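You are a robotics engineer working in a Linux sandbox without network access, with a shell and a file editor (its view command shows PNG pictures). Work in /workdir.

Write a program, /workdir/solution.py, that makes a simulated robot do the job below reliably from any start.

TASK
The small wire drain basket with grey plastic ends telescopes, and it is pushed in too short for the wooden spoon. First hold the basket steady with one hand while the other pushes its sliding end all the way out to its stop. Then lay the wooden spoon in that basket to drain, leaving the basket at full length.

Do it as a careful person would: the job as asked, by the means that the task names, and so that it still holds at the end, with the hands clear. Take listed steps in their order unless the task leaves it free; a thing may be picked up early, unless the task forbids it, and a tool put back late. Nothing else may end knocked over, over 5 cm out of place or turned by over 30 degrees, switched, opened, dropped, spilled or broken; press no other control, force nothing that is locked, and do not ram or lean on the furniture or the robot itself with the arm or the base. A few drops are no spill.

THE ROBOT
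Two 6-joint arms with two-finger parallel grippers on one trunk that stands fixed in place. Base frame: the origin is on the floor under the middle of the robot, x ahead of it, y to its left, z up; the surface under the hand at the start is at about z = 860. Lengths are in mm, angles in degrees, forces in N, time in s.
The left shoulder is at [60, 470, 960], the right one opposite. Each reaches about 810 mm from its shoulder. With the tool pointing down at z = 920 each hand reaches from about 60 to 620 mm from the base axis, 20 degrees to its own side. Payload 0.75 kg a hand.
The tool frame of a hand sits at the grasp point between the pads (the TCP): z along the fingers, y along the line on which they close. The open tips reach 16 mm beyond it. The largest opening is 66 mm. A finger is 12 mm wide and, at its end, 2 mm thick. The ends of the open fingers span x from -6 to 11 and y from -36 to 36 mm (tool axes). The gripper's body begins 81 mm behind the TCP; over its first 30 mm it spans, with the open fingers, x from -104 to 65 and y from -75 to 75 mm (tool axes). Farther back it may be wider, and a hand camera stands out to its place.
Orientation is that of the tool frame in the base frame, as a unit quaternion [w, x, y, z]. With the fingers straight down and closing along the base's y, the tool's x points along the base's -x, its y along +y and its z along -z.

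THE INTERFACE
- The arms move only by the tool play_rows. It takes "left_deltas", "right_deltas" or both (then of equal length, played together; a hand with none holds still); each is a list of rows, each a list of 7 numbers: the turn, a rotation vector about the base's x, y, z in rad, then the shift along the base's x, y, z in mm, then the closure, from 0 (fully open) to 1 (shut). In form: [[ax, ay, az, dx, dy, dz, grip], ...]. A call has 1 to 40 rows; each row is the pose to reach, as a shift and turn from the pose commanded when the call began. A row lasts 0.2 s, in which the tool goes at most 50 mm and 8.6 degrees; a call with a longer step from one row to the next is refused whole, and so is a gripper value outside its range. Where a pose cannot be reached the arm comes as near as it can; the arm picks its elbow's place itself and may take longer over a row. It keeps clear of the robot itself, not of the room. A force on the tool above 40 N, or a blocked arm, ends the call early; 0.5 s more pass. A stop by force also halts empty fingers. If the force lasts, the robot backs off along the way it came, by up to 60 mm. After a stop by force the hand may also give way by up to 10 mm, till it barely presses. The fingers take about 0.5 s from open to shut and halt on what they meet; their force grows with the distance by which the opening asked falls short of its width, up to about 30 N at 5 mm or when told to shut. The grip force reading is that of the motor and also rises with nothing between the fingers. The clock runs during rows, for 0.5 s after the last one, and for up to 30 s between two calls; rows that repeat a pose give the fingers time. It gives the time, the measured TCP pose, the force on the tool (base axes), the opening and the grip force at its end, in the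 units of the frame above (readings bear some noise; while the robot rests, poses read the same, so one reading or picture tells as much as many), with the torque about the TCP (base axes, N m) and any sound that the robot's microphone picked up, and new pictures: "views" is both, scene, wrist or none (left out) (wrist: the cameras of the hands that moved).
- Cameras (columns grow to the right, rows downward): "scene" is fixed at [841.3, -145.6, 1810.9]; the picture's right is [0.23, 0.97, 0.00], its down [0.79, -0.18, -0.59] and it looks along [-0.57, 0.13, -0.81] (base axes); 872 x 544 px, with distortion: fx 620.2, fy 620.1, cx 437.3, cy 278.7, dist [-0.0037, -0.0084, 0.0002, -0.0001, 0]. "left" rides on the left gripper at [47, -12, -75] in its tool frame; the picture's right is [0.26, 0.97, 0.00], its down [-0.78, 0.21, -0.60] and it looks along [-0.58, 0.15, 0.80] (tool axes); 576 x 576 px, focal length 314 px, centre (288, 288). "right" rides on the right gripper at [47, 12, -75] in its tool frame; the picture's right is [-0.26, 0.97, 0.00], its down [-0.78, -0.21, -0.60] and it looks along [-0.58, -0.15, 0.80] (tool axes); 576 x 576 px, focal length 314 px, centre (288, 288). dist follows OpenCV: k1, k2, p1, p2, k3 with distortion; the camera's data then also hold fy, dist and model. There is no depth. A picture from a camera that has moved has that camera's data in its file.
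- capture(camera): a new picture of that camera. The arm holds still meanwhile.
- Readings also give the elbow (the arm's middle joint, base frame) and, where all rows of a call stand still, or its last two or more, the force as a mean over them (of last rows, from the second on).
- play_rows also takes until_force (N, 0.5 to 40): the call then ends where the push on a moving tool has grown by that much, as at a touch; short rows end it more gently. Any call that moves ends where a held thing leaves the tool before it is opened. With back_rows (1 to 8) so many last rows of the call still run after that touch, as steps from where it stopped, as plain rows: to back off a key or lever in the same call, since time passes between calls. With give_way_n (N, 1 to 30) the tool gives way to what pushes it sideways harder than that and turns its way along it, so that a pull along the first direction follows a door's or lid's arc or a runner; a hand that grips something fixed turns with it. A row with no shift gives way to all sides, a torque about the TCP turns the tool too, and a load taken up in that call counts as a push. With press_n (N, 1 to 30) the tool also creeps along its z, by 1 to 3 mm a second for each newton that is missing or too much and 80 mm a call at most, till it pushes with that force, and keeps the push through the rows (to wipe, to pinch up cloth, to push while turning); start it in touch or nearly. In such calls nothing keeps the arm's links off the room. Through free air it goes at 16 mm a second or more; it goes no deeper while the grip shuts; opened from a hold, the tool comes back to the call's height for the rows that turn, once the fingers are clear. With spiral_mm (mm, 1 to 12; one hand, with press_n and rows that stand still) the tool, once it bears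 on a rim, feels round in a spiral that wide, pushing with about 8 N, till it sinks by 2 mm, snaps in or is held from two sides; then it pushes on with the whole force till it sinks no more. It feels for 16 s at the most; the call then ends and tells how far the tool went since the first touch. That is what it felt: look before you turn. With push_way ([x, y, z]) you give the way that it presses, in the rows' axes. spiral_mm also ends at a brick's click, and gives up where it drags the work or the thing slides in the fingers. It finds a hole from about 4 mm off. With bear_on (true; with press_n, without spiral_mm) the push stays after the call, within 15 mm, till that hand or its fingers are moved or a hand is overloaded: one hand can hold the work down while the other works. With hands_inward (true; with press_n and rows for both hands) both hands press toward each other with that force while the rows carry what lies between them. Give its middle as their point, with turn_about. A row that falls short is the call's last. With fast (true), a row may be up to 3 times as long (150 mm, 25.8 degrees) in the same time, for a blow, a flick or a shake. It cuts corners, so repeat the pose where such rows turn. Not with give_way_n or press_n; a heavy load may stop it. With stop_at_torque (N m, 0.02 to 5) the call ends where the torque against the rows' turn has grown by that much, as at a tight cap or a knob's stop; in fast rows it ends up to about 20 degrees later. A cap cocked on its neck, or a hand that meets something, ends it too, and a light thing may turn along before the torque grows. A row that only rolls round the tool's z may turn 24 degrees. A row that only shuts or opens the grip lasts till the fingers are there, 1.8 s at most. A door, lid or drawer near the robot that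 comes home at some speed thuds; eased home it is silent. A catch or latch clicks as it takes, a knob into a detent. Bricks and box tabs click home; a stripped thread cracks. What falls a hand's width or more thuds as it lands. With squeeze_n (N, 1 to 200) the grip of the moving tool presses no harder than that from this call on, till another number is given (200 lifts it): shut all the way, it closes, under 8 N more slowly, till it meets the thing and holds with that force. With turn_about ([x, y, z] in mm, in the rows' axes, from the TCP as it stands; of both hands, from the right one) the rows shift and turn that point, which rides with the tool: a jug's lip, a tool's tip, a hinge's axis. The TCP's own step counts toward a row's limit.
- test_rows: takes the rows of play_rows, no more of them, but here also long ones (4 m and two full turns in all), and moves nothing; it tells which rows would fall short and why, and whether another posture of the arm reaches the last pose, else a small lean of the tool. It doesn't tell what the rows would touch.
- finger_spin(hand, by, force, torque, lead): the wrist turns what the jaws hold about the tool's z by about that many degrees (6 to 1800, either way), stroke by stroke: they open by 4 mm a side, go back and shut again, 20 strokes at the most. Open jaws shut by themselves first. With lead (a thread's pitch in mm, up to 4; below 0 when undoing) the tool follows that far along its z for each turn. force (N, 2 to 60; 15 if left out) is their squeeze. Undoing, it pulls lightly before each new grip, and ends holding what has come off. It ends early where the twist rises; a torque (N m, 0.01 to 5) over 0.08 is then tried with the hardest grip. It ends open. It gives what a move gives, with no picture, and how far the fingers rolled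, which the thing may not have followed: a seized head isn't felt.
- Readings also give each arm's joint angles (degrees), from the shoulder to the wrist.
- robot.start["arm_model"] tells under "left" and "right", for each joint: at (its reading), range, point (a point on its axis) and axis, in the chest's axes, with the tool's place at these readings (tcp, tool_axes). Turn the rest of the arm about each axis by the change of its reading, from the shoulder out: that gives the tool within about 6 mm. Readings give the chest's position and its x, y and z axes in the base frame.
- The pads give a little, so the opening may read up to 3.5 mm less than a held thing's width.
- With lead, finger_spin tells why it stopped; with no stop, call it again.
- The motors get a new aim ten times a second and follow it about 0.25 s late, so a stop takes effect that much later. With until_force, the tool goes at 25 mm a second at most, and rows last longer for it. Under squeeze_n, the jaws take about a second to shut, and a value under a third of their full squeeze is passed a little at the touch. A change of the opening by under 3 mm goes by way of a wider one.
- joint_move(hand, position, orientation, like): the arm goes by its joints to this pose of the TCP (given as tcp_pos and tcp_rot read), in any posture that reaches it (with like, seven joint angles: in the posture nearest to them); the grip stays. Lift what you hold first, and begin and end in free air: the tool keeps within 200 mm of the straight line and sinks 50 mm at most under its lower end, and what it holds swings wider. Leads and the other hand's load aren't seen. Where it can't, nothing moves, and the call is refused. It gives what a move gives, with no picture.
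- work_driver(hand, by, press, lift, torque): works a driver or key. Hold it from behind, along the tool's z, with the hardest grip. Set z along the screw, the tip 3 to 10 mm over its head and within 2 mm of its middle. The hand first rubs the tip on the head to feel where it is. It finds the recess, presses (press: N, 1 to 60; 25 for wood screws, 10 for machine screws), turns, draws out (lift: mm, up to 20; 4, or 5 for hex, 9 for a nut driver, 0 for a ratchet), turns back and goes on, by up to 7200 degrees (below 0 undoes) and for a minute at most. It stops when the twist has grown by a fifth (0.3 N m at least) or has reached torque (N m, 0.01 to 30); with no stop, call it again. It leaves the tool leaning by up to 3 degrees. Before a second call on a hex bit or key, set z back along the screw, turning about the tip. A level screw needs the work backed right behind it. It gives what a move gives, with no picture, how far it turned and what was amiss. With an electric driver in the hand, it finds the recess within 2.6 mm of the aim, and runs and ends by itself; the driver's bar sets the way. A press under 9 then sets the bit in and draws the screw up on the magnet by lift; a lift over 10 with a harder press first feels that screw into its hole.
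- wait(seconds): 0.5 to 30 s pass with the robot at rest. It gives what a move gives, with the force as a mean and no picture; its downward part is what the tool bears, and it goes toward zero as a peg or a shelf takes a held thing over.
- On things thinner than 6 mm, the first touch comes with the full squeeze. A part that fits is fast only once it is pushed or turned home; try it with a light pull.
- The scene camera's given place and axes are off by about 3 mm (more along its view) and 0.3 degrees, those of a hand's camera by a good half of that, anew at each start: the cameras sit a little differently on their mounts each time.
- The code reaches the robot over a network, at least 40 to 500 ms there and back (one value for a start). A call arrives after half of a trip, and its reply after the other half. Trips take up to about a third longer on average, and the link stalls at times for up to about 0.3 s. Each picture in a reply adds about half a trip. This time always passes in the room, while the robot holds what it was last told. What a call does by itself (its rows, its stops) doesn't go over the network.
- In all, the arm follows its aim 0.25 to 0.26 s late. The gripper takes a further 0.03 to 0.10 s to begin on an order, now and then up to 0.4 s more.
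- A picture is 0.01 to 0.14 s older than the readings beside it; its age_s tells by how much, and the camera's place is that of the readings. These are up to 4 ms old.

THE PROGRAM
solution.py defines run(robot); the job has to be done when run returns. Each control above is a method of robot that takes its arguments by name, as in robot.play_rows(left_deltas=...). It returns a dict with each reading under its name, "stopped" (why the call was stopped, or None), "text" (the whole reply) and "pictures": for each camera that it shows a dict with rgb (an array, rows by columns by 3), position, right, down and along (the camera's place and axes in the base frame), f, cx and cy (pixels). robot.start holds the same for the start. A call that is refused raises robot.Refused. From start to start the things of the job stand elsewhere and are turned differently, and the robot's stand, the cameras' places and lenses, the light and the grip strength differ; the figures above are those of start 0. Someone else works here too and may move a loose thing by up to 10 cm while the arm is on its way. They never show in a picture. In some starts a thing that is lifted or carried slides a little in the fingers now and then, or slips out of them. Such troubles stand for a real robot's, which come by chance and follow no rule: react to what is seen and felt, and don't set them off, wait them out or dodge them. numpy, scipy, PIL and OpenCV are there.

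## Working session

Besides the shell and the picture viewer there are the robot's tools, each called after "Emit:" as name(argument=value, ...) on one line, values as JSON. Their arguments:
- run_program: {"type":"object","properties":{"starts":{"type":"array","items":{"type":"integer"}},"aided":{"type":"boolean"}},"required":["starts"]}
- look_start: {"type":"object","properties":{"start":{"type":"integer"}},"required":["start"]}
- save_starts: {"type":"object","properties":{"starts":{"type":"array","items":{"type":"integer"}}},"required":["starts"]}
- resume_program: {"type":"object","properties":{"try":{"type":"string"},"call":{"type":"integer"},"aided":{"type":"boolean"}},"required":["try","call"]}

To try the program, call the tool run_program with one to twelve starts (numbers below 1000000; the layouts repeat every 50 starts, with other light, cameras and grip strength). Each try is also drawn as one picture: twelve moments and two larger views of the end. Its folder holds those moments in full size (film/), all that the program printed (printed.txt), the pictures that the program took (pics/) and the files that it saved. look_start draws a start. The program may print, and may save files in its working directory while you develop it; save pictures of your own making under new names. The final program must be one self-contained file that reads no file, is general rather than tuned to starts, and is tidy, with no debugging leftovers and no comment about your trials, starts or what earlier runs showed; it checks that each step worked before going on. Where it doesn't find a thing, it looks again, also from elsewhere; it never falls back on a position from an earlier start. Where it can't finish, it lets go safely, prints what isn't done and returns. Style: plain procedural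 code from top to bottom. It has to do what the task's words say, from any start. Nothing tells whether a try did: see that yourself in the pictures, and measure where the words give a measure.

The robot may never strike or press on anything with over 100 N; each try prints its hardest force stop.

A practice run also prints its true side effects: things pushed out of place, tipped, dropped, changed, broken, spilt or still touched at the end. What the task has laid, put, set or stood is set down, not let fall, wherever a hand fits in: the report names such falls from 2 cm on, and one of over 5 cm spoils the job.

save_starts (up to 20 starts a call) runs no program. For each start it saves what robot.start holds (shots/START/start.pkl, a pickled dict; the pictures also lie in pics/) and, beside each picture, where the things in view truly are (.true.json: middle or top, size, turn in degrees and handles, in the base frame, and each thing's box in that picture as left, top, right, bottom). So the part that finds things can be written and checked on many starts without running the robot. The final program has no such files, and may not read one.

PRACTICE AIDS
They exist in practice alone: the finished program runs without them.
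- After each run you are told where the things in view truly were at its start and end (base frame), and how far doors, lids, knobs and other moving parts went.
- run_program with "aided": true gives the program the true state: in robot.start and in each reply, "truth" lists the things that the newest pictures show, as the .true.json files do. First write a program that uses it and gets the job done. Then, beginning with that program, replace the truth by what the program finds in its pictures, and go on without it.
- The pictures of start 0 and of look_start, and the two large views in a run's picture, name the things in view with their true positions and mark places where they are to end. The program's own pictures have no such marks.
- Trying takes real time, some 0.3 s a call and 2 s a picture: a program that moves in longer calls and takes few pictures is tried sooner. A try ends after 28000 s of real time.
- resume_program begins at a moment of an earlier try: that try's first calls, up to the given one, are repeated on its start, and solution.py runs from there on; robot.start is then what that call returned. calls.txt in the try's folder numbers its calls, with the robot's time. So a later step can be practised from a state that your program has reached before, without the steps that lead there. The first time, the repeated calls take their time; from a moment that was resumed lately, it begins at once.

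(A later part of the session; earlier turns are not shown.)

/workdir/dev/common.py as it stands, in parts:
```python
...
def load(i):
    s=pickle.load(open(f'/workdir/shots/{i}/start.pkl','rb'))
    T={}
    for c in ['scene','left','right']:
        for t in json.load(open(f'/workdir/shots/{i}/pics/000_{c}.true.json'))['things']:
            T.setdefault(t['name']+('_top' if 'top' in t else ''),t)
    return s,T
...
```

Emit:
run_program(starts=[251,253,256,259,263,266,270,278,283,287], aided=true)

```text
start 251: the program ran to its end; ended at 653 s after 211 calls; force stops 0; side effects: drain basket was pushed out of place; wooden spoon was dropped, not set down; wooden spoon was let fall 16 cm into its place; picture: runs/028_start251/film.png
truly, at the start (base frame, mm): drain basket middle [522.0, 82.0, 900.0], turned -92.0 degrees; drain basket sliding end middle [519.0, -17.0, 894.0], slid to -0.0 (shut 0.0, open 110.0); wooden spoon middle [315.0, -14.0, 869.0], turned -108.0 degrees; drain basket top [521.0, 40.0, 871.0], turned -92.0 degrees
truly, at the end (base frame, mm): drain basket middle [512.0, 157.0, 900.0], turned -107.0 degrees; drain basket sliding end middle [451.0, -42.0, 894.0], slid to 109.6 (shut 0.0, open 110.0); wooden spoon middle [469.0, 85.0, 876.0], turned -113.0 degrees; drain basket top [500.0, 117.0, 871.0], turned -107.0 degrees; small plate middle [597.0, -400.0, 876.0], turned -160.0 degrees; small plate middle [598.0, -400.0, 870.0], turned 180.0 degrees; slice of bread middle [630.0, 466.0, 873.0]; dishcloth middle [584.0, 630.0, 863.0]; bread plate middle [630.0, 465.0, 870.0], turned 180.0 degrees
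truly, parts that move: drain basket sliding end slides from 0 (shut) to 110 (open) mm: -0 at the start, -0 to 110 on the way, 109.6 at the end; toaster browning dial turns from 0 (shut) to 250 (open) degrees: 100 at the start, 100 to 100 on the way, 100 at the end; toaster cancel button slides from 0 (shut) to 2 (open) mm: -0 at the start, -0 to -0 on the way, -0 at the end; toaster lever slides from 0 (shut) to 76 (open) mm: -0 at the start, -0 to -0 on the way, -0 at the end; tea drawer slides from 0 (shut) to 420 (open) mm: 0 at the start, 0 to 0 on the way, 0 at the end

start 253: the program ran to its end; ended at 396 s after 152 calls; force stops 0; side effects: wooden spoon was let fall 3 cm into its place; picture: runs/028_start253/film.png
truly, at the start (base frame, mm): drain basket middle [439.0, 174.0, 900.0], turned -175.0 degrees; drain basket sliding end middle [340.0, 165.0, 894.0], slid to -0.0 (shut 0.0, open 110.0); wooden spoon middle [278.0, -109.0, 869.0], turned -120.0 degrees; drain basket top [397.0, 171.0, 871.0], turned -175.0 degrees; slice of bread middle [580.0, 466.0, 873.0]; bread plate middle [580.0, 465.0, 870.0], turned 180.0 degrees; small plate middle [547.0, -400.0, 876.0], turned -160.0 degrees; small plate middle [548.0, -400.0, 870.0], turned 180.0 degrees; dishcloth middle [534.0, 631.0, 863.0]
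truly, at the end (base frame, mm): drain basket middle [517.0, 200.0, 900.0], turned -164.0 degrees; drain basket sliding end middle [316.0, 144.0, 894.0], slid to 110.0 (shut 0.0, open 110.0); wooden spoon middle [413.0, 177.0, 877.0], turned -164.0 degrees; drain basket top [477.0, 189.0, 871.0], turned -164.0 degrees; small plate middle [547.0, -400.0, 876.0], turned -160.0 degrees; small plate middle [548.0, -400.0, 870.0], turned 180.0 degrees; slice of bread middle [580.0, 466.0, 873.0]; bread plate middle [580.0, 465.0, 870.0], turned 180.0 degrees; dishcloth middle [534.0, 631.0, 863.0]
truly, parts that move: drain basket sliding end slides from 0 (shut) to 110 (open) mm: -0 at the start, -0.2 to 110 on the way, 110 at the end; toaster cancel button slides from 0 (shut) to 2 (open) mm: -0 at the start, -0 to -0 on the way, -0 at the end; toaster lever slides from 0 (shut) to 76 (open) mm: -0 at the start, -0 to -0 on the way, -0 at the end; tea drawer slides from 0 (shut) to 420 (open) mm: 0 at the start, 0 to 0 on the way, 0 at the end; toaster browning dial turns from 0 (shut) to 250 (open) degrees: 100 at the start, 100 to 100 on the way, 100 at the end

start 256: the program ran to its end; ended at 290 s after 123 calls; force stops 0; side effects: wooden spoon was dropped, not set down; wooden spoon was let fall 18 cm into its place; picture: runs/028_start256/film.png
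truly, at the start (base frame, mm): drain basket middle [488.0, 10.0, 900.0], turned 87.0 degrees; drain basket sliding end middle [493.0, 109.0, 894.0], slid to -0.0 (shut 0.0, open 110.0); wooden spoon middle [276.0, -64.0, 869.0], turned -90.0 degrees; drain basket top [490.0, 52.0, 871.0], turned 87.0 degrees; small plate middle [547.0, -350.0, 876.0], turned -160.0 degrees; small plate middle [548.0, -350.0, 870.0], turned 180.0 degrees; toaster browning dial middle [602.0, -10.0, 898.0], turned to 100.0 degrees (shut 0.0, open 250.0)
truly, at the end (base frame, mm): drain basket middle [480.0, 15.0, 900.0], turned 88.0 degrees; drain basket sliding end middle [487.0, 224.0, 894.0], slid to 110.0 (shut 0.0, open 110.0); wooden spoon middle [468.0, 120.0, 877.0], turned -99.0 degrees; drain basket top [481.0, 57.0, 871.0], turned 88.0 degrees; slice of bread middle [580.0, 516.0, 873.0]; bread plate middle [580.0, 515.0, 870.0], turned 180.0 degrees; small plate middle [547.0, -350.0, 876.0], turned -160.0 degrees; small plate middle [548.0, -350.0, 870.0], turned 180.0 degrees; dishcloth middle [534.0, 681.0, 863.0]
truly, parts that move: drain basket sliding end slides from 0 (shut) to 110 (open) mm: -0 at the start, -0.4 to 110 on the way, 110 at the end; toaster browning dial turns from 0 (shut) to 250 (open) degrees: 100 at the start, 100 to 100 on the way, 100 at the end; toaster lever slides from 0 (shut) to 76 (open) mm: -0 at the start, -0 to -0 on the way, -0 at the end; toaster cancel button slides from 0 (shut) to 2 (open) mm: -0 at the start, -0 to -0 on the way, -0 at the end

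start 259: the program ran to its end; ended at 250 s after 119 calls; force stops 0; side effects: none; picture: runs/028_start259/film.png
truly, at the start (base frame, mm): drain basket middle [464.0, -35.0, 900.0], turned 106.0 degrees; drain basket sliding end middle [435.0, 60.0, 894.0], slid to -0.0 (shut 0.0, open 110.0); wooden spoon middle [246.0, -144.0, 869.0], turned -105.0 degrees; drain basket top [452.0, 6.0, 871.0], turned 106.0 degrees; toaster browning dial middle [601.0, -160.0, 898.0], turned to 100.0 degrees (shut 0.0, open 250.0); slice of bread middle [580.0, 366.0, 873.0]; bread plate middle [580.0, 365.0, 870.0], turned 180.0 degrees
truly, at the end (base frame, mm): drain basket middle [456.0, -33.0, 900.0], turned 106.0 degrees; drain basket sliding end middle [398.0, 168.0, 894.0], slid to 110.0 (shut 0.0, open 110.0); wooden spoon middle [426.0, 61.0, 876.0], turned -73.0 degrees; drain basket top [444.0, 8.0, 871.0], turned 106.0 degrees; small plate middle [547.0, -500.0, 876.0], turned -160.0 degrees; small plate middle [548.0, -500.0, 870.0], turned 180.0 degrees; slice of bread middle [580.0, 366.0, 873.0]; bread plate middle [580.0, 365.0, 870.0], turned 180.0 degrees
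truly, parts that move: drain basket sliding end slides from 0 (shut) to 110 (open) mm: -0 at the start, -0.4 to 110 on the way, 110 at the end; toaster browning dial turns from 0 (shut) to 250 (open) degrees: 100 at the start, 100 to 100 on the way, 100 at the end; toaster cancel button slides from 0 (shut) to 2 (open) mm: -0 at the start, -0 to -0 on the way, -0 at the end; toaster lever slides from 0 (shut) to 76 (open) mm: -0 at the start, -0 to -0 on the way, -0 at the end; tea drawer slides from 0 (shut) to 420 (open) mm: 0 at the start, 0 to 0 on the way, 0 at the end

start 263: the program ran to its end; ended at 256 s after 125 calls; force stops 0; side effects: wooden spoon was dropped, not set down; wooden spoon was let fall 16 cm into its place; picture: runs/028_start263/film.png
truly, at the start (base frame, mm): drain basket middle [488.0, 25.0, 900.0], turned 88.0 degrees; drain basket sliding end middle [491.0, 124.0, 894.0], slid to -0.0 (shut 0.0, open 110.0); wooden spoon middle [289.0, -106.0, 869.0], turned -100.0 degrees; drain basket top [489.0, 67.0, 871.0], turned 88.0 degrees; small plate middle [547.0, -400.0, 876.0], turned -160.0 degrees; small plate middle [548.0, -400.0, 870.0], turned 180.0 degrees
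truly, at the end (base frame, mm): drain basket middle [483.0, 31.0, 900.0], turned 88.0 degrees; drain basket sliding end middle [491.0, 240.0, 894.0], slid to 110.0 (shut 0.0, open 110.0); wooden spoon middle [468.0, 129.0, 878.0], turned -96.0 degrees; drain basket top [485.0, 74.0, 871.0], turned 88.0 degrees; small plate middle [547.0, -400.0, 876.0], turned -160.0 degrees; small plate middle [548.0, -400.0, 870.0], turned 180.0 degrees; slice of bread middle [580.0, 466.0, 873.0]; bread plate middle [580.0, 465.0, 870.0], turned 180.0 degrees; dishcloth middle [534.0, 631.0, 863.0]
truly, parts that move: drain basket sliding end slides from 0 (shut) to 110 (open) mm: -0 at the start, -0.2 to 110 on the way, 110 at the end; toaster lever slides from 0 (shut) to 76 (open) mm: -0 at the start, -0 to -0 on the way, -0 at the end; toaster browning dial turns from 0 (shut) to 250 (open) degrees: 100 at the start, 100 to 100 on the way, 100 at the end; toaster cancel button slides from 0 (shut) to 2 (open) mm: -0 at the start, -0 to -0 on the way, -0 at the end

start 266: the program ran to its end; ended at 338 s after 119 calls; force stops 0; side effects: none; picture: runs/028_start266/film.png
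truly, at the start (base frame, mm): drain basket middle [455.0, -31.0, 900.0], turned 89.0 degrees; drain basket sliding end middle [458.0, 68.0, 894.0], slid to -0.0 (shut 0.0, open 110.0); wooden spoon middle [251.0, -103.0, 869.0], turned -108.0 degrees; drain basket top [456.0, 11.0, 871.0], turned 89.0 degrees; toaster browning dial middle [602.0, -60.0, 898.0], turned to 100.0 degrees (shut 0.0, open 250.0); toaster cancel button middle [605.0, 0.0, 898.0], slid to -0.0 (shut 0.0, open 2.0)
truly, at the end (base frame, mm): drain basket middle [444.0, -25.0, 900.0], turned 89.0 degrees; drain basket sliding end middle [449.0, 184.0, 894.0], slid to 110.0 (shut 0.0, open 110.0); wooden spoon middle [444.0, 71.0, 876.0], turned -91.0 degrees; drain basket top [445.0, 18.0, 871.0], turned 89.0 degrees; small plate middle [547.0, -400.0, 876.0], turned -160.0 degrees; small plate middle [548.0, -400.0, 870.0], turned 180.0 degrees
truly, parts that move: drain basket sliding end slides from 0 (shut) to 110 (open) mm: -0 at the start, -0.2 to 110 on the way, 110 at the end; toaster browning dial turns from 0 (shut) to 250 (open) degrees: 100 at the start, 100 to 100 on the way, 100 at the end; toaster cancel button slides from 0 (shut) to 2 (open) mm: -0 at the start, -0 to -0 on the way, -0 at the end; toaster lever slides from 0 (shut) to 76 (open) mm: -0 at the start, -0 to -0 on the way, -0 at the end; tea drawer slides from 0 (shut) to 420 (open) mm: 0 at the start, 0 to 0 on the way, 0 at the end

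start 270: the program ran to its end; ended at 418 s after 166 calls; force stops 0; side effects: none; picture: runs/028_start270/film.png
truly, at the start (base frame, mm): drain basket middle [489.0, 90.0, 900.0], turned 102.0 degrees; drain basket sliding end middle [468.0, 186.0, 894.0], slid to -0.0 (shut 0.0, open 110.0); wooden spoon middle [285.0, -116.0, 869.0], turned -95.0 degrees; drain basket top [480.0, 131.0, 871.0], turned 102.0 degrees; small plate middle [597.0, -400.0, 876.0], turned -160.0 degrees; slice of bread middle [630.0, 466.0, 873.0]; small plate middle [598.0, -400.0, 870.0], turned 180.0 degrees; bread plate middle [630.0, 465.0, 870.0], turned 180.0 degrees
truly, at the end (base frame, mm): drain basket middle [515.0, 44.0, 900.0], turned 104.0 degrees; drain basket sliding end middle [464.0, 246.0, 894.0], slid to 110.0 (shut 0.0, open 110.0); wooden spoon middle [488.0, 134.0, 876.0], turned -76.0 degrees; drain basket top [505.0, 84.0, 871.0], turned 104.0 degrees; small plate middle [597.0, -400.0, 876.0], turned -160.0 degrees; small plate middle [598.0, -400.0, 870.0], turned 180.0 degrees; slice of bread middle [630.0, 466.0, 873.0]; dishcloth middle [584.0, 631.0, 863.0]; bread plate middle [630.0, 465.0, 870.0], turned 180.0 degrees
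truly, parts that move: drain basket sliding end slides from 0 (shut) to 110 (open) mm: -0 at the start, -0.3 to 110 on the way, 110 at the end; toaster cancel button slides from 0 (shut) to 2 (open) mm: -0 at the start, -0 to -0 on the way, -0 at the end; toaster lever slides from 0 (shut) to 76 (open) mm: -0 at the start, -0 to -0 on the way, -0 at the end; toaster browning dial turns from 0 (shut) to 250 (open) degrees: 100 at the start, 100 to 100 on the way, 100 at the end

start 278: the program ran to its end; ended at 464 s after 152 calls; force stops 0; side effects: wooden spoon was dropped, not set down; wooden spoon was let fall 17 cm into its place; picture: runs/028_start278/film.png
truly, at the start (base frame, mm): drain basket middle [447.0, 5.0, 900.0], turned -76.0 degrees; drain basket sliding end middle [471.0, -91.0, 894.0], slid to -0.0 (shut 0.0, open 110.0); wooden spoon middle [276.0, -164.0, 869.0], turned -90.0 degrees; drain basket top [457.0, -36.0, 871.0], turned -76.0 degrees; dishcloth middle [534.0, 581.0, 863.0]; slice of bread middle [580.0, 416.0, 873.0]; bread plate middle [580.0, 415.0, 870.0], turned 180.0 degrees; small plate middle [547.0, -450.0, 876.0], turned -160.0 degrees; small plate middle [548.0, -450.0, 870.0], turned 180.0 degrees; toaster browning dial middle [602.0, -110.0, 898.0], turned to 100.0 degrees (shut 0.0, open 250.0); toaster cancel button middle [605.0, -50.0, 898.0], slid to -0.0 (shut 0.0, open 2.0)
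truly, at the end (base frame, mm): drain basket middle [450.0, -54.0, 900.0], turned -75.0 degrees; drain basket sliding end middle [503.0, -256.0, 894.0], slid to 110.0 (shut 0.0, open 110.0); wooden spoon middle [473.0, -149.0, 878.0], turned -76.0 degrees; drain basket top [461.0, -95.0, 871.0], turned -75.0 degrees; small plate middle [547.0, -450.0, 876.0], turned -160.0 degrees; small plate middle [548.0, -450.0, 870.0], turned 180.0 degrees
truly, parts that move: drain basket sliding end slides from 0 (shut) to 110 (open) mm: -0 at the start, -0.4 to 110 on the way, 110 at the end; toaster browning dial turns from 0 (shut) to 250 (open) degrees: 100 at the start, 100 to 100 on the way, 100 at the end; toaster cancel button slides from 0 (shut) to 2 (open) mm: -0 at the start, -0 to -0 on the way, -0 at the end; toaster lever slides from 0 (shut) to 76 (open) mm: -0 at the start, -0 to -0 on the way, -0 at the end

start 283: the program ran to its end; ended at 1438 s after 519 calls; force stops 2, the hardest at 43 N; side effects: drain basket was pushed out of place; picture: runs/028_start283/film.png
truly, at the start (base frame, mm): drain basket middle [454.0, 230.0, 900.0], turned -91.0 degrees; drain basket sliding end middle [452.0, 131.0, 894.0], slid to -0.0 (shut 0.0, open 110.0); wooden spoon middle [276.0, -114.0, 869.0], turned -90.0 degrees; drain basket top [453.0, 188.0, 871.0], turned -91.0 degrees; toaster browning dial middle [602.0, -60.0, 898.0], turned to 100.0 degrees (shut 0.0, open 250.0); toaster cancel button middle [605.0, 0.0, 898.0], slid to -0.0 (shut 0.0, open 2.0)
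truly, at the end (base frame, mm): drain basket middle [421.0, 162.0, 900.0], turned -98.0 degrees; drain basket sliding end middle [390.0, -44.0, 894.0], slid to 110.0 (shut 0.0, open 110.0); wooden spoon middle [383.0, 78.0, 880.0], turned 87.0 degrees; drain basket top [415.0, 121.0, 871.0], turned -98.0 degrees; small plate middle [556.0, -400.0, 870.0], turned 171.0 degrees; small plate middle [566.0, -402.0, 878.0], turned -174.0 degrees; slice of bread middle [580.0, 466.0, 873.0]; bread plate middle [580.0, 465.0, 870.0], turned 180.0 degrees; dishcloth middle [534.0, 630.0, 863.0]
truly, parts that move: drain basket sliding end slides from 0 (shut) to 110 (open) mm: -0 at the start, -0 to 110 on the way, 110 at the end; toaster browning dial turns from 0 (shut) to 250 (open) degrees: 100 at the start, 100 to 100 on the way, 100 at the end; toaster cancel button slides from 0 (shut) to 2 (open) mm: -0 at the start, -0 to -0 on the way, -0 at the end; toaster lever slides from 0 (shut) to 76 (open) mm: -0 at the start, -0 to 21.4 on the way, -0 at the end; tea drawer slides from 0 (shut) to 420 (open) mm: 0 at the start, 0 to 0 on the way, 0 at the end

start 287: the program ran to its end; ended at 572 s after 158 calls; force stops 0; side effects: wooden spoon was dropped, not set down; wooden spoon was let fall 19 cm into its place; picture: runs/028_start287/film.png
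truly, at the start (base frame, mm): drain basket middle [493.0, 120.0, 900.0], turned 179.0 degrees; drain basket sliding end middle [394.0, 122.0, 894.0], slid to -0.0 (shut 0.0, open 110.0); wooden spoon middle [291.0, -167.0, 869.0], turned -67.0 degrees; drain basket top [451.0, 121.0, 871.0], turned 179.0 degrees; small plate middle [547.0, -450.0, 876.0], turned -160.0 degrees; small plate middle [548.0, -450.0, 870.0], turned 180.0 degrees; slice of bread middle [580.0, 416.0, 873.0]; bread plate middle [580.0, 415.0, 870.0], turned 180.0 degrees
truly, at the end (base frame, mm): drain basket middle [477.0, 95.0, 900.0], turned 176.0 degrees; drain basket sliding end middle [269.0, 108.0, 894.0], slid to 109.2 (shut 0.0, open 110.0); wooden spoon middle [337.0, -37.0, 869.0], turned 2.0 degrees; drain basket top [435.0, 97.0, 871.0], turned 176.0 degrees; dishcloth middle [534.0, 581.0, 863.0]; slice of bread middle [580.0, 416.0, 873.0]; bread plate middle [580.0, 415.0, 870.0], turned 180.0 degrees
truly, parts that move: drain basket sliding end slides from 0 (shut) to 110 (open) mm: -0 at the start, -0.3 to 110 on the way, 109.2 at the end; toaster browning dial turns from 0 (shut) to 250 (open) degrees: 100 at the start, 100 to 100 on the way, 100 at the end; toaster cancel button slides from 0 (shut) to 2 (open) mm: -0 at the start, -0 to -0 on the way, -0 at the end; toaster lever slides from 0 (shut) to 76 (open) mm: -0 at the start, -0 to -0 on the way, -0 at the end; tea drawer slides from 0 (shut) to 420 (open) mm: 0 at the start, 0 to 0 on the way, 0 at the end
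```

```bash
cd /workdir; for n in 251 253 256 263 278 259 266 270 287; do d=runs/028_start$n; echo "== $n: $(tail -1 $d/debug.txt | cut -c1-140)"; grep -vE "^\s+\[[0-9]+\]|touch|  again|locate|  push|room|backed" $d/debug.txt | awk '/^faked|^dropped/{f=1} f' | grep -vE "^displaced|^find_basket|TEXT heard: thud$" | sed -e 's/ 0.0 0.0 0.0 0.0\]/]/' -e 's/\] \[[^]]*\] \([0-9.]*\) \[.*\]/] \1/' | cut -c1-110 | tr '\n' ';' | cut -c1-1100; echo; done
```

```text
== 251: Done.
faked [522.5 175.3 -101.2 0.2 0.0 0.0 0.0] ;extend left 3.26 sh [-30.0 21.0 -1.0] ;held 33.90  | B550,132,-106,110 S315,-14,869,-108,0;find_spoon [322.0 -13.2 -108.0] 0.62 ;find_spoon [328.2 -14.6 -105.5 0.0 -3.2 -1.2 0.4] 0.97 ;move left 2.93 True [-21.6 -3.3 20.3] 45.02 ;gripped 17.70  | B520,154,-107,110 S311,-12,869,-108,2;lifted 16.50  | B520,154,-107,110 S311,5,915,-108,11;dropped 0.70 [445.4 116.0 1072.5]  | B520,154,-107,110 S486,87,875,-98,178;released False ;find_spoon [483.9 93.8 -99.3] 0.64 ;find_spoon [453.8 88.7 -96.5 0.0 0.2 -2.2 0.1] 0.95 ;move right 24.90 True [71.5 0.0 17.5] 34.00 ;gripped 18.50  | B520,154,-107,110 S489,87,876,-98,178;      TEXT stopped in row 8 (right hand): the held thing left the tool; the commanded pose is now the measured;lifted 0.00  | B520,154,-107,110 S487,84,876,-97,178;released False ;find_spoon [484.8 90.9 -98.1] 0.63 ;find_spoon [455.5 88.1 -95.6 0.0 -0.4 -2.6 0.3] 0.95 ;move left 12.00 True [17.2 3.3 21.1] 34.00 ;gripped 17.20  | B512,157,-107,110 S489,84,876,-105,173;lifted 17.10  | B512,157,-107,110 S487,84,920,-102,173;released True

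== 253: Done.
dropped 0.60 [354.2 98.1 1072.9]  | B517,202,-164,110 S334,120,917,-167,21;released False ;find_spoon [318.0 126.3 -173.2] 0.75 ;find_spoon [343.5 114.7 -160.6 0.0 0.2 -1.6 1.3] 0.90 ;move left 1.79 True [-18.3 0.0 16.6] 34.00 ;gripped 9.50  | B517,202,-164,110 S349,125,914,-167,20;lifted 9.50  | B517,202,-164,110 S348,125,962,-167,20;released True  | B517,200,-164,110 S413,177,877,-164,2;find_spoon [409.7 172.5 -163.6] 0.76 ;find_spoon [406.0 183.5 -163.8 0.0 6.7 -1.0 -1.5] 0.94 ;Done.;

== 256: Done.
dropped 0.70 [431.4 139.0 1071.3]  | B483,17,87,110 S476,110,879,-72,4;released False ;find_spoon [475.0 119.7 -72.4] 0.88 ;move left 1.22 True [-21.7 0.0 16.6] 39.51 ;gripped 16.50  | B481,14,88,110 S480,109,878,-71,1;lifted 16.50  | B481,14,88,110 S478,110,923,-71,1;released True  | B480,15,88,110 S468,120,877,-99,2;find_spoon [468.2 125.0 -99.9] 0.85 ;Done.;

== 263: Done.
dropped 0.80 [473.9 173.1 1070.0]  | B486,31,87,110 S468,148,877,-83,3;released False ;find_spoon [463.6 154.7 -83.7] 0.92 ;move left 1.54 True [-21.7 0.0 16.6] 34.00 ;gripped 15.20  | B485,31,87,110 S471,149,877,-82,3;lifted 15.20  | B483,31,88,110 S468,151,925,-83,2;released True  | B483,31,88,110 S468,129,878,-96,9;find_spoon [463.6 135.2 -96.4] 0.87 ;Done.;

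== 278: Done.
dropped 0.80 [445.2 -155.1 1067.4]  | B446,-56,-75,110 S453,-175,879,-71,13;released False ;find_spoon [463.0 -182.1 -72.3] 0.73 ;find_spoon [452.8 -162.1 -74.4 0.0 12.0 2.9 0.8] 0.97 ;move right 0.66 True [-16.7 0.0 17.1] 48.33 ;gripped 16.30  | B445,-56,-75,110 S454,-175,878,-72,2;lifted 16.30  | B445,-56,-75,110 S453,-178,925,-72,3;released True  | B450,-54,-75,110 S473,-149,878,-76,3;find_spoon [484.8 -158.9 -75.7] 0.85 ;Done.;

== 259: Done.
dropped 0.30 [301.2 -64.8 1037.1]  | B461,-30,106,110 S291,-89,869,-69,0;released False ;find_spoon [300.1 -95.5 -68.9] 0.95 ;move left 1.73 True [-24.9 0.0 17.4] 39.51 ;gripped 16.00  | B461,-30,106,110 S291,-88,870,-69,1;lifted 16.00  | B461,-30,106,110 S322,-86,919,-70,1;released True  | B456,-33,106,110 S426,60,876,-73,2;find_spoon [431.5 53.6 -73.3] 0.77 ;Done.;

== 266: Done.
dropped 0.45 [319.2 19.5 1073.6]  | B452,-25,88,110 S305,-15,869,-97,0;released False ;find_spoon [311.0 -16.5 -97.6] 0.92 ;move left 2.19 True [-20.0 -3.3 19.7] 45.48 ;gripped 17.50  | B452,-25,88,110 S304,-15,870,-97,2;lifted 16.00  | B452,-25,88,110 S304,-16,919,-98,12;released True  | B444,-25,89,110 S444,71,876,-91,1;find_spoon [448.9 69.4 -91.0] 0.86 ;Done.;

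== 270: Done.
dropped 0.30 [343.0 12.7 1061.7]  | B485,96,102,110 S337,-12,869,-91,0;released False ;find_spoon [343.0 -10.9 -91.5] 0.74 ;find_spoon [348.5 -12.9 -94.3 0.0 -9.6 -3.8 -0.9] 0.95 ;move left 1.41 True [-20.0 -3.3 19.7] 50.00 ;gripped 17.00  | B515,43,104,110 S335,-11,870,-92,2;lifted 16.20  | B515,43,104,110 S332,-41,922,-93,9;released False  | B515,43,104,110 S335,-12,869,-93,0;find_spoon [341.6 -10.7 -93.2] 0.90 ;move left 1.32 True [-21.7 0.0 16.6] 34.40 ;gripped 16.00 ;lifted 16.00  | B515,43,104,110 S336,-12,919,-93,0;released True  | B515,43,104,110 S488,134,876,-76,1;find_spoon [491.8 136.4 -76.5] 0.93 ;Done.;

== 287: Not done: laying the spoon in the basket. The spoon lies where neither hand can take it.
faked [463.1 52.4 182.6 0.7 0.0 0.0 0.0] ;extend left 6.75 sh [-30.0 -21.0 -1.0] ;held 49.80  | B507,115,178,109 S291,-167,869,-67,0;find_spoon [171.6 -312.3 89.5] 0.65 ;find_spoon [308.4 -165.5 -67.6 0.0 -0.8 -1.4 0.8] 0.98 ;find_spoon [298.7 -162.1 -67.8 0.0 -1.2 -1.5 -0.4] 0.97 ;move left 4.10 True [-28.0 0.0 17.4] 49.26 ;gripped 16.70  | B476,93,176,109 S287,-168,869,-67,0;lifted 16.70  | B476,93,176,109 S317,-166,920,-66,1;dropped 0.60 [316.2 -7.0 1072.5]  | B477,95,176,109 S337,-37,869,2,0;released False ;find_spoon [171.7 -309.0 89.6] 0.64 ;find_spoon [347.2 -31.3 1.4 0.0 -2.2 -1.7 -0.5] 0.91 ;find_spoon [322.9 -15.7 3.6 0.0 -3.4 -1.9 0.2] 0.91 ;find_spoon [342.4 -33.4 0.9 0.0 -4.6 -1.0 0.6] 0.96 ;Not done: laying the spoon in the basket. The spoon lies where neither hand can take it.;
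```

```bash
cd /workdir; d=runs/028_start283; tail -1 $d/debug.txt; grep -vE "^\s+\[[0-9]+\]|touch|  again|locate|  push|backed" $d/debug.txt | sed -e 's/ 0.0 0.0 0.0 0.0\]/]/' | cut -c1-125 | head -90
```

```text
Done.
find_basket [453.7 230.2 -90.8 -0.2 0.0 0.0 0.0] 0.84  | B454,230,-91,-0 S276,-114,869,-90,0
displaced 0.00 1 
find_spoon [281.8 -112.3 -90.0] 0.96 
room 43.91 
room then 43.91 0.00 
extend left 2.01 66.00 [0.0 0.0 0.0] 
held 33.40  | B453,235,-91,0 S276,-114,869,-90,0
find_basket [451.4 229.5 -91.8 109.4 0.0 0.0 0.0] 0.81 
displaced 0.06 1 
find_spoon [281.8 -112.4 -90.0] 0.96 
move left 2.42 True [-23.3 -3.3 20.8] [0.2 0.2 -1.0] 50.00 [97.5 12.0 11.0] 
released False 
find_basket [451.3 229.6 -91.8 109.4 0.0 0.0 0.0] 0.81 
displaced 0.06 1 
find_spoon [286.4 -192.8 -89.9] 0.95 
move right 4.69 False [-20.0 0.0 16.0] [0.0 0.0 -1.0] 50.00 [286.4 -30.0 860.0] 
gripped 16.40  | B451,229,-92,110 S283,-195,869,-90,0
lifted 0.00  | B451,229,-92,110 S316,-220,869,-91,0
released False 
find_basket [451.3 229.5 -91.8 109.4 0.0 0.0 0.0] 0.80 
displaced 0.06 1 
find_spoon [321.1 -219.4 -91.0] 0.77 
move right 11.16 True [19.4 0.0 17.1] [-0.6 0.0 -0.8] 44.00 [121.5 -12.0 11.0] 
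gripped 16.60  | B451,229,-92,110 S313,-220,869,-92,0
lifted 0.10  | B451,229,-92,110 S363,-250,869,-85,0
      TEXT stopped in row 1 (right hand): the held thing left the tool; the commanded pose is now the measured one
dropped 0.60 [362.6 -259.9 931.3] 
released False 
find_basket [451.3 229.5 -91.8 109.3 0.0 0.0 0.0] 0.81 
displaced 0.06 1 
find_spoon [368.4 -249.6 -84.7] 0.90 
move right 9.91 True [-29.4 0.0 17.1] [0.6 0.0 -0.8] 44.00 [121.5 0.0 11.0] 
gripped 15.90  | B451,229,-92,110 S360,-250,869,-85,0
lifted 15.80  | B451,229,-92,110 S406,-254,915,-85,2
      TEXT heard: thud / stopped in row 40 (right hand): the held thing left the tool; the commanded pose is now the measured
      TEXT stopped in row 4 (right hand): the force on the tool passed its limit at 43 N (the readings are from after the sto
      TEXT stopped in row 15 (right hand): the force on the tool passed its limit at 40 N (the readings are from after the st
released False  | B451,229,-92,110 S438,-176,944,77,3
      TEXT right hand out of reach, approached as far as the arm can: row 6 (row 6: the arm is stretched; short by 10.0 mm an
find_basket [451.3 229.6 -91.8 109.4 0.0 0.0 0.0] 0.80  | B451,229,-92,110 S441,-175,910,78,23
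displaced 0.06 1 
find_spoon [422.6 -184.3 86.1] 0.28 
find_spoon [612.6 426.7 99.4 0.0 -4.3 -0.9 6.4] 0.35 
find_spoon [462.2 -185.9 67.3 0.0 -2.2 -1.0 0.5] 0.90 
find_spoon [418.9 -181.9 81.0 0.0 0.6 0.9 -2.2] 0.84 
move right 8.68 True [-29.4 0.0 17.1] [0.6 0.0 -0.8] 44.00 [121.5 0.0 11.0] 
gripped 29.00  | B451,229,-92,110 S443,-177,909,77,23
lifted 12.60  | B451,229,-92,110 S487,-218,949,74,24
released False  | B451,229,-92,110 S443,-191,906,73,22
find_basket [451.3 229.5 -91.8 109.4 0.0 0.0 0.0] 0.80 
displaced 0.06 1 
find_spoon [430.3 -200.0 78.0] 0.32 
find_spoon [612.4 417.6 99.9 0.0 -3.2 -0.4 6.4] 0.32 
find_spoon [456.2 -212.4 64.9 0.0 -1.8 0.8 -0.5] 0.92 
find_spoon [424.9 -197.3 75.9 0.0 1.0 0.8 -1.6] 0.88 
move right 10.17 True [-29.4 0.0 17.1] [0.6 0.0 -0.8] 44.00 [121.5 0.0 11.0] 
gripped 28.50  | B451,229,-92,110 S445,-193,906,73,21
lifted 13.10  | B451,229,-92,110 S487,-234,941,69,22
released False  | B451,229,-92,110 S447,-202,869,68,0
find_basket [451.3 229.5 -91.8 109.4 0.0 0.0 0.0] 0.81 
displaced 0.06 1 
find_spoon [443.7 -200.5 69.0] 0.66 
find_spoon [443.0 -204.5 67.3 0.0 -0.6 -1.6 0.5] 0.96 
move right 11.64 True [-29.4 0.0 17.1] [0.6 0.0 -0.8] 44.00 [121.5 0.0 11.0] 
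gripped 17.10  | B451,229,-92,110 S445,-201,869,68,0
lifted 0.10  | B451,229,-92,110 S475,-228,869,63,0
released False 
find_basket [451.3 229.5 -91.8 109.4 0.0 0.0 0.0] 0.81 
displaced 0.06 1 
find_spoon [471.8 -225.9 63.7] 0.95 
move right 10.32 True [-29.4 0.0 17.1] [0.6 0.0 -0.8] 44.00 [121.5 0.0 11.0] 
gripped 17.30  | B451,229,-92,110 S475,-228,870,64,1
lifted 3.40  | B451,229,-92,110 S512,-245,873,60,11
released False  | B451,229,-92,110 S512,-245,869,60,0
find_basket [451.4 229.5 -91.8 109.3 0.0 0.0 0.0] 0.82 
displaced 0.06 1 
find_spoon [509.1 -243.0 59.7] 0.81 
move right 8.82 True [-29.4 0.0 17.1] [0.6 0.0 -0.8] 44.00 [121.5 0.0 11.0] 
gripped 17.90  | B451,229,-92,110 S510,-244,869,60,0
lifted 17.80  | B451,229,-92,110 S553,-240,916,60,1
released False 
find_basket [434.2 215.1 -90.2 109.4 0.0 0.0 0.0] 0.82 
displaced 0.49 1 
find_spoon [506.7 -242.3 60.3] 0.79 
move right 7.66 True [-29.4 0.0 17.1] [0.6 0.0 -0.8] 44.00 [121.5 0.0 11.0] 
gripped 16.50  | B433,215,-90,110 S507,-243,869,60,1
lifted 16.50  | B433,215,-90,110 S550,-244,921,60,1
released False  | B433,215,-90,110 S507,-243,869,60,0
find_basket [434.3 215.0 -90.3 109.4 0.0 0.0 0.0] 0.82 
displaced 0.49 1 
```

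View /workdir/runs/028_start283/film.png

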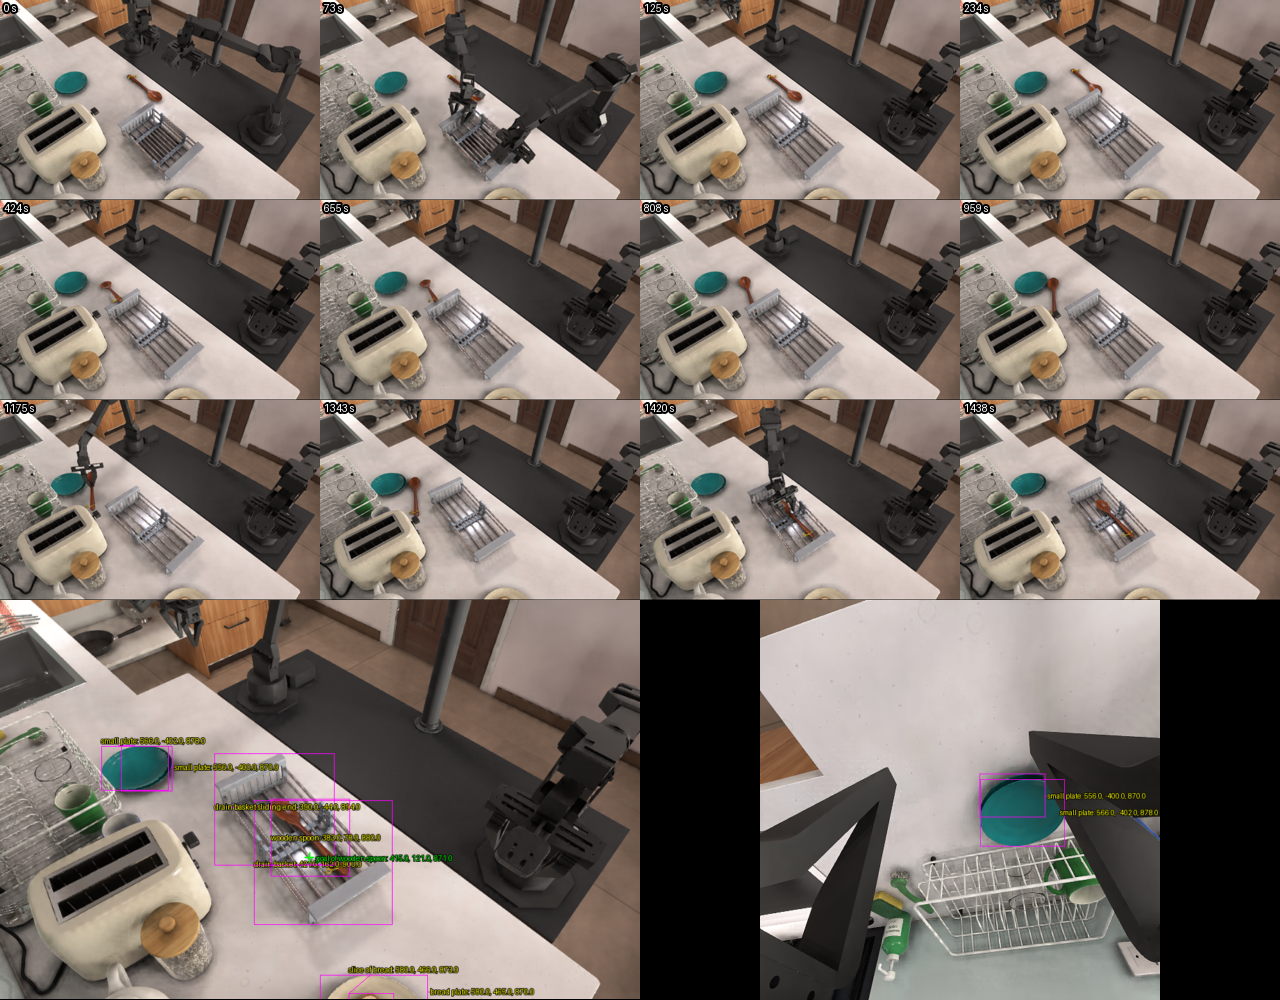

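```bash
cd /workdir; d=runs/028_start283; awk '/^lifted 15.80/{f=1} f{print} /^released/{if(f) exit}' $d/debug.txt | grep -v touch | cut -c1-210 | head -24; echo ....; awk '/^lifted 17.80/{f=1} f{print} /^released/{if(f) exit}' $d/debug.txt | grep -v touch | cut -c1-230 | head -16;  echo ...;  grep -vE "^\s+\[[0-9]+\]|touch|  again|locate|  push|backed|displaced" $d/debug.txt | sed -e 's/ 0.0 0.0 0.0 0.0\]/]/' | cut -c1-115 | tail -n +76 | head -40
```

```text
lifted 15.80  | B451,229,-92,110 S406,-254,915,-85,2
  [142] t=347.0 r n=40 d=[-20 239 144] pos=[394.6, 14.1, 1070.4] F=[0 0 1] w=15.8  
  [143] t=348.6 r n=4 d=[ 46  66 -81] pos=[438.5, 79.9, 991.7] F=[-21 -27  -8] w=15.8  
  [144] t=349.6 r n=1 d=[ 3 -1  0] pos=[439.9, 79.9, 991.3] F=[-13 -13  -4] w=15.8  
  [145] t=350.6 r n=1 d=[0 0 1] pos=[440.9, 78.3, 990.6] F=[-22 -25  -9] w=15.8  
  [146] t=351.8 r n=2 d=[-4  1 26] pos=[441.2, 78.0, 989.1] F=[14 16 -1] w=15.8  
locate h basket_shape [457.6 231.8 -96.9 110.0 -2.5 -3.6 0.9] 0.43  | B451,229,-92,110 S453,111,976,71,9
  again [585.6 258.1 -54.1 110.0 -67.5 12.8 3.3] 0.69 
  [148] t=380.0 r n=40 d=[  47 -188   89] pos=[492.5, -156.3, 1115.5] F=[28 12 12] w=0.0  stopped in row 40 (right hand): the held thing left the tool; the commanded pose is now the measured one
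      TEXT heard: thud / stopped in row 40 (right hand): the held thing left the tool; the commanded pose is now the measured one
  [149] t=388.9 r n=40 d=[  -5  154 -150] pos=[482.2, -8.7, 983.6] F=[6 4 6] w=0.0  
  [150] t=390.1 r n=2 d=[  4  14 -61] pos=[484.6, 7.3, 938.3] F=[ 1 -3 14] w=0.0  
  [151] t=393.8 r n=15 d=[  4   1 -39] pos=[485.9, 16.1, 939.0] F=[ 0  0 32] w=0.0  
  [152] t=395.3 r n=15 d=[  4  -7 -40] pos=[486.6, 16.8, 940.3] F=[18 11  4] w=0.0  stopped in row 4 (right hand): the force on the tool passed its limit at 43 N (the readings are from after the stop); the comm
      TEXT stopped in row 4 (right hand): the force on the tool passed its limit at 43 N (the readings are from after the stop); the commanded pose is now the measured one
  [153] t=399.1 r n=15 d=[  4  -7 -38] pos=[488.2, 15.9, 938.3] F=[10  9 16] w=0.0  
  [154] t=402.8 r n=15 d=[  2  -6 -39] pos=[488.8, 15.2, 939.1] F=[20 12  4] w=0.0  stopped in row 15 (right hand): the force on the tool passed its limit at 40 N (the readings are from after the stop); the com
      TEXT stopped in row 15 (right hand): the force on the tool passed its limit at 40 N (the readings are from after the stop); the commanded pose is now the measured one
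  [155] t=405.0 r n=2 d=[0 0 0] pos=[488.7, 15.8, 940.0] F=[10  6  2] w=39.8  
released False  | B451,229,-92,110 S438,-176,944,77,3
....
lifted 17.80  | B451,229,-92,110 S553,-240,916,60,1
  [355] t=1010.4 r n=25 d=[-97 343  72] pos=[439.7, 74.0, 990.6] F=[-21 -24  -7] w=16.9  
  [356] t=1011.4 r n=1 d=[-1  6  2] pos=[441.1, 81.3, 993.1] F=[-23 -27  -8] w=17.3  
  [357] t=1012.6 r n=2 d=[-3 -4 23] pos=[439.2, 80.0, 990.9] F=[ 0  1 -7] w=17.2  
  [358] t=1013.6 r n=1 d=[2 0 1] pos=[440.3, 81.6, 994.0] F=[23 28  6] w=17.2  
locate h basket_shape [411.5 190.9 -94.7 110.0 -45.8 22.4 -27.1] 0.53  | B451,229,-92,110 S452,112,991,70,10
  again [411.5 190.9 -94.7 110.0 -45.8 22.4 -27.1] 0.53 
  [360] t=1036.0 r n=19 d=[-47 -38 -78] pos=[392.0, 45.8, 969.2] F=[ 5  8 13] w=16.8  
  [361] t=1037.2 r n=2 d=[  1  -5 -24] pos=[393.5, 43.5, 951.7] F=[ 2  8 18] w=16.9  
  [362] t=1038.3 r n=1 d=[-1 -2 -6] pos=[393.1, 43.4, 951.7] F=[ 5 10 18] w=16.8  
  [363] t=1039.2 r n=1 d=[-1 -2 -6] pos=[393.5, 43.3, 951.8] F=[ 5 10 21] w=17.0  
  [364] t=1040.2 r n=1 d=[ 1 -3 -6] pos=[392.4, 43.4, 951.5] F=[ 4 14 23] w=16.9  
locate h basket_shape [414.2 159.6 -78.4 110.0 -9.3 22.9 -12.2] 0.23  | B445,222,-91,110 S410,66,940,69,14
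  again [414.2 159.6 -78.4 110.0 -9.3 22.9 -12.2] 0.23 
  [366] t=1068.1 r n=29 d=[  98 -308  -25] pos=[490.6, -274.5, 888.5] F=[3 2 6] w=15.9  
  [367] t=1069.9 r n=4 d=[-2 11 52] pos=[486.9, -265.0, 920.7] F=[15  4 -3] w=15.8  
...
lifted 16.50  | B433,215,-90,110 S550,-244,921,60,1
released False  | B433,215,-90,110 S507,-243,869,60,0
find_basket [434.3 215.0 -90.3 109.4 0.0 0.0 0.0] 0.82 
find_spoon [503.7 -240.7 60.1] 0.75 
find_spoon [505.9 -246.6 58.4 0.0 -1.4 -1.0 1.5] 0.94 
move right 9.15 True [-29.4 0.0 17.1] [0.6 0.0 -0.8] 44.00 [121.5 0.0 11.0] 
gripped 18.40  | B433,215,-90,110 S504,-242,869,59,0
lifted 18.30  | B433,215,-90,110 S550,-242,920,60,0
      TEXT right hand out of reach, approached as far as the arm can: row 1 (row 1: joint 2 at its end (1 is at the
      TEXT right hand out of reach, approached as far as the arm can: row 5 (row 5: joint 2 at its end (1 is at the
released False  | B421,162,-98,110 S503,-243,869,59,0
find_basket [421.6 163.3 -98.4 110.0 0.0 0.0 0.0] 0.81 
find_spoon [500.0 -240.6 59.9] 0.98 
move right 2.52 True [-26.5 0.0 17.5] [0.4 0.0 -0.9] 50.00 [97.5 -24.0 11.0] 
gripped 16.30 
lifted 16.40  | B421,162,-98,110 S545,-242,921,60,0
released True  | B421,162,-98,110 S383,78,880,87,16
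find_basket [421.5 163.1 -98.4 109.7 0.0 0.0 0.0] 0.73 
find_spoon [375.4 72.6 86.1] 0.92 
Done.
```

```bash
cd /workdir; cat > dev/x_look.py <<'E'
import sys,pickle; sys.path.insert(0,'dev')
from common import *
run=sys.argv[1];L=pickle.load(open(f'runs/{run}/log.pkl','rb'))
ims=[cv2.resize(cv2.imdecode(e[2]['rgb'],1)[...,::-1],(400,400)) for n in sys.argv[2:] for e in L if e[0]==int(n)]
cv2.imwrite('dev/m0.png',np.hstack(ims))
E
python3 dev/x_look.py 028_start283 147 359 365; sed -n 140,300p src/b_see.py | sed -n 1,112p
```

```text
def target(place, local):
    """The reading at which a hand has a given pose in the frame of a thing that it has seen."""
    tool = level_frame(place) @ local
    return pose(tool[:3, 3], hand_tilt(place) @ tool[:3, :3])


def seen_frame(view, place):
    """The frame of a thing as it appears to a camera that is taken to be where it is read."""
    if view["tool"] is None:
        return level_frame(place)
    pivot, tilt = view["tool"][:3, 3], hand_tilt(place)
    return pose(pivot - tilt @ pivot, tilt) @ level_frame(place)


def draw(view, shape, place):
    """A picture of a thing's shades, painted from the far pieces to the near ones."""
    frame, pieces = seen_frame(view, place), shape["pieces"]
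    eye = apply(np.linalg.inv(frame), view["camera"][None, :3, 3])[0]
    gap = np.abs(np.clip(eye, pieces.min(1), pieces.max(1)) - eye)
    order = np.lexsort((-gap[:, 1] - gap[:, 2], -np.round(gap[:, 0], 1)))
    corners = apply(frame, pieces)
    pixels = project(view, corners)
    size = view["wood"].shape[:0:-1]
    ahead = ((corners - view["camera"][:3, 3]) @ view["camera"][:3, 2]).min(1) > 3
    shown = ahead & (pixels.max(1) > 0).all(1) & (pixels.min(1) < size).all(1)
    fine = np.round((pixels * 3 + 1) * 16).astype(np.int32)
    image = np.full((size[1] * 3, size[0] * 3), 50, np.uint8)
    for i in order[shown[order]]:
        cv2.fillConvexPoly(image, cv2.convexHull(fine[i]), int(50 + 100 * shape["shades"][i]), cv2.LINE_8, 4)
    return (cv2.resize(image, size, interpolation=cv2.INTER_AREA).astype(np.float32) - 50) / 100


def fit(view, shape_of, place, blurs, free_slide=False):
    """Adjust a place until the drawn thing matches the picture. Gives the place and the match, up to 1."""
    place = np.array(place, float)
    shape = shape_of(place[3])
    points = apply(level_frame(place), shape["pieces"].reshape(-1, 3))
    part = cropped(view, points) if view["tool"] is None else view
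    if part is None:
        return place, 0.0
    picture, usable = part[shape["stuff"]]
    free = [0, 1, 2] + [3] * free_slide + [4, 5, 6] * (view["tool"] is not None)
    stiffness = np.array([0, 0, 0, 0, 1 / 12, 1 / 5, 1 / 5])[free] ** 2
    pixel = np.linalg.norm(points.mean(0) - view["camera"][:3, 3]) / view["lens"][0]
    match = 0.0
    for blur in blurs:
        wanted = band_pass(picture, usable, blur)
        steps = max(0.5 * blur, 0.8) * pixel * np.array([1, 1, 0.5, 1, 1.5, 0.35, 0.35])
        for _ in range(8):
            shape = shape_of(place[3])
            drawn = band_pass(draw(part, shape, place), usable, blur)
            near = usable * (cv2.GaussianBlur(np.abs(drawn), (0, 0), 2 * blur) > 0.02)
            if near.sum() < 500:
                return place, 0.0
            match = (near * wanted * drawn).sum() / np.sqrt((near * wanted ** 2).sum() * (near * drawn ** 2).sum() + 1e-9)
            gain = max((near * wanted * drawn).sum() / (near * drawn ** 2).sum(), 0.06)
            match *= min(gain / shape["contrast"], 1)
            residual = wanted - gain * drawn
            weight = (near / (1 + (residual / 0.03) ** 2)).ravel()
            slopes = []
            for k in free:
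                ends = [place + sign * steps[k] * np.eye(7)[k] for sign in (1, -1)]
                pair = [draw(part, shape_of(end[3]) if k == 3 else shape, end) for end in ends]
                slopes.append(gain * band_pass(pair[0] - pair[1], usable, blur).ravel() / 2)
            slopes = np.array(slopes)
            normal = (slopes * weight) @ slopes.T
            prior = shape["trust"] * np.trace(normal) / len(free) * stiffness / steps[0] ** 2
            normal += np.diag(prior * steps[free] ** 2 + 0.002 * np.trace(normal) / len(free) + 1e-9)
            change = np.linalg.solve(normal, slopes @ (weight * residual.ravel()) - prior * steps[free] * place[free])
            change *= min(1.4, 4 / max(np.abs(change).max(), 1e-6))
            place[free] += change * steps[free]
            place[3] = np.clip(place[3], -5, TRAVEL + 8)
            if np.abs(change).max() < 0.2:
                break
    return place, float(match)


def guesses(view, shape_of, around, radius, turns, count):
    """Places near a given one where a thing's bars show best in plans of the view."""
    shape, cell = shape_of(around[3]), 4.0
    ticks = np.arange(-radius - 340, radius + 340, cell)
    along, across = np.meshgrid(ticks, ticks)
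    picture = np.clip(view[shape["stuff"]].prod(0), -0.03, 0.22)
    found = []
    for yaw in around[2] + turns:
        frame = seen_frame(view, np.r_[around[:2], yaw, around[3:]])
        plans = {z: sample(view, picture, apply(frame, np.stack([along, across, np.full_like(along, z)], -1)))
                 for z in {bar[1] for bar in shape["bars"]}}
        score = np.zeros(along.shape)
        for u, z, length, width, axis in shape["bars"]:
            size = (int(length / cell), int(width / cell))
            bar = cv2.blur(plans[z], size)
            ridge = bar - (np.roll(bar, size[1 - axis], axis) + np.roll(bar, -size[1 - axis], axis)) / 2
            score += np.roll(np.sqrt(np.clip(ridge, 0, 0.12)), -round(u / cell), 1)
        score[np.hypot(along, across) > radius] = 0
        for _ in range(3):
            i = np.unravel_index(score.argmax(), score.shape)
            shift = turn("z", yaw) @ [along[i], across[i], 0]
            found.append((score[i], np.r_[around[:2] + shift[:2], wrap(yaw), around[3:]]))
            score[np.hypot(along - along[i], across - across[i]) < 40] = 0
    places = []
    for _, place in sorted(found, key=lambda item: -item[0]):
        if all(np.hypot(*(place - other)[:2]) > 35 or abs(wrap(place[2] - other[2])) > 15 for other in places):
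            places.append(place)
    return places[:count]


def best_fit(view, shape_of, places, free_slide=False):
    """The best of the fits from several places, and its match."""
    coarse, fine = ((5, 2.5), (2.5, 1)) if view["tool"] is None else ((10, 5), (2.5, 1))
    rough = sorted((fit(view, shape_of, place, coarse, free_slide) for place in places), key=lambda found: -found[1])
```

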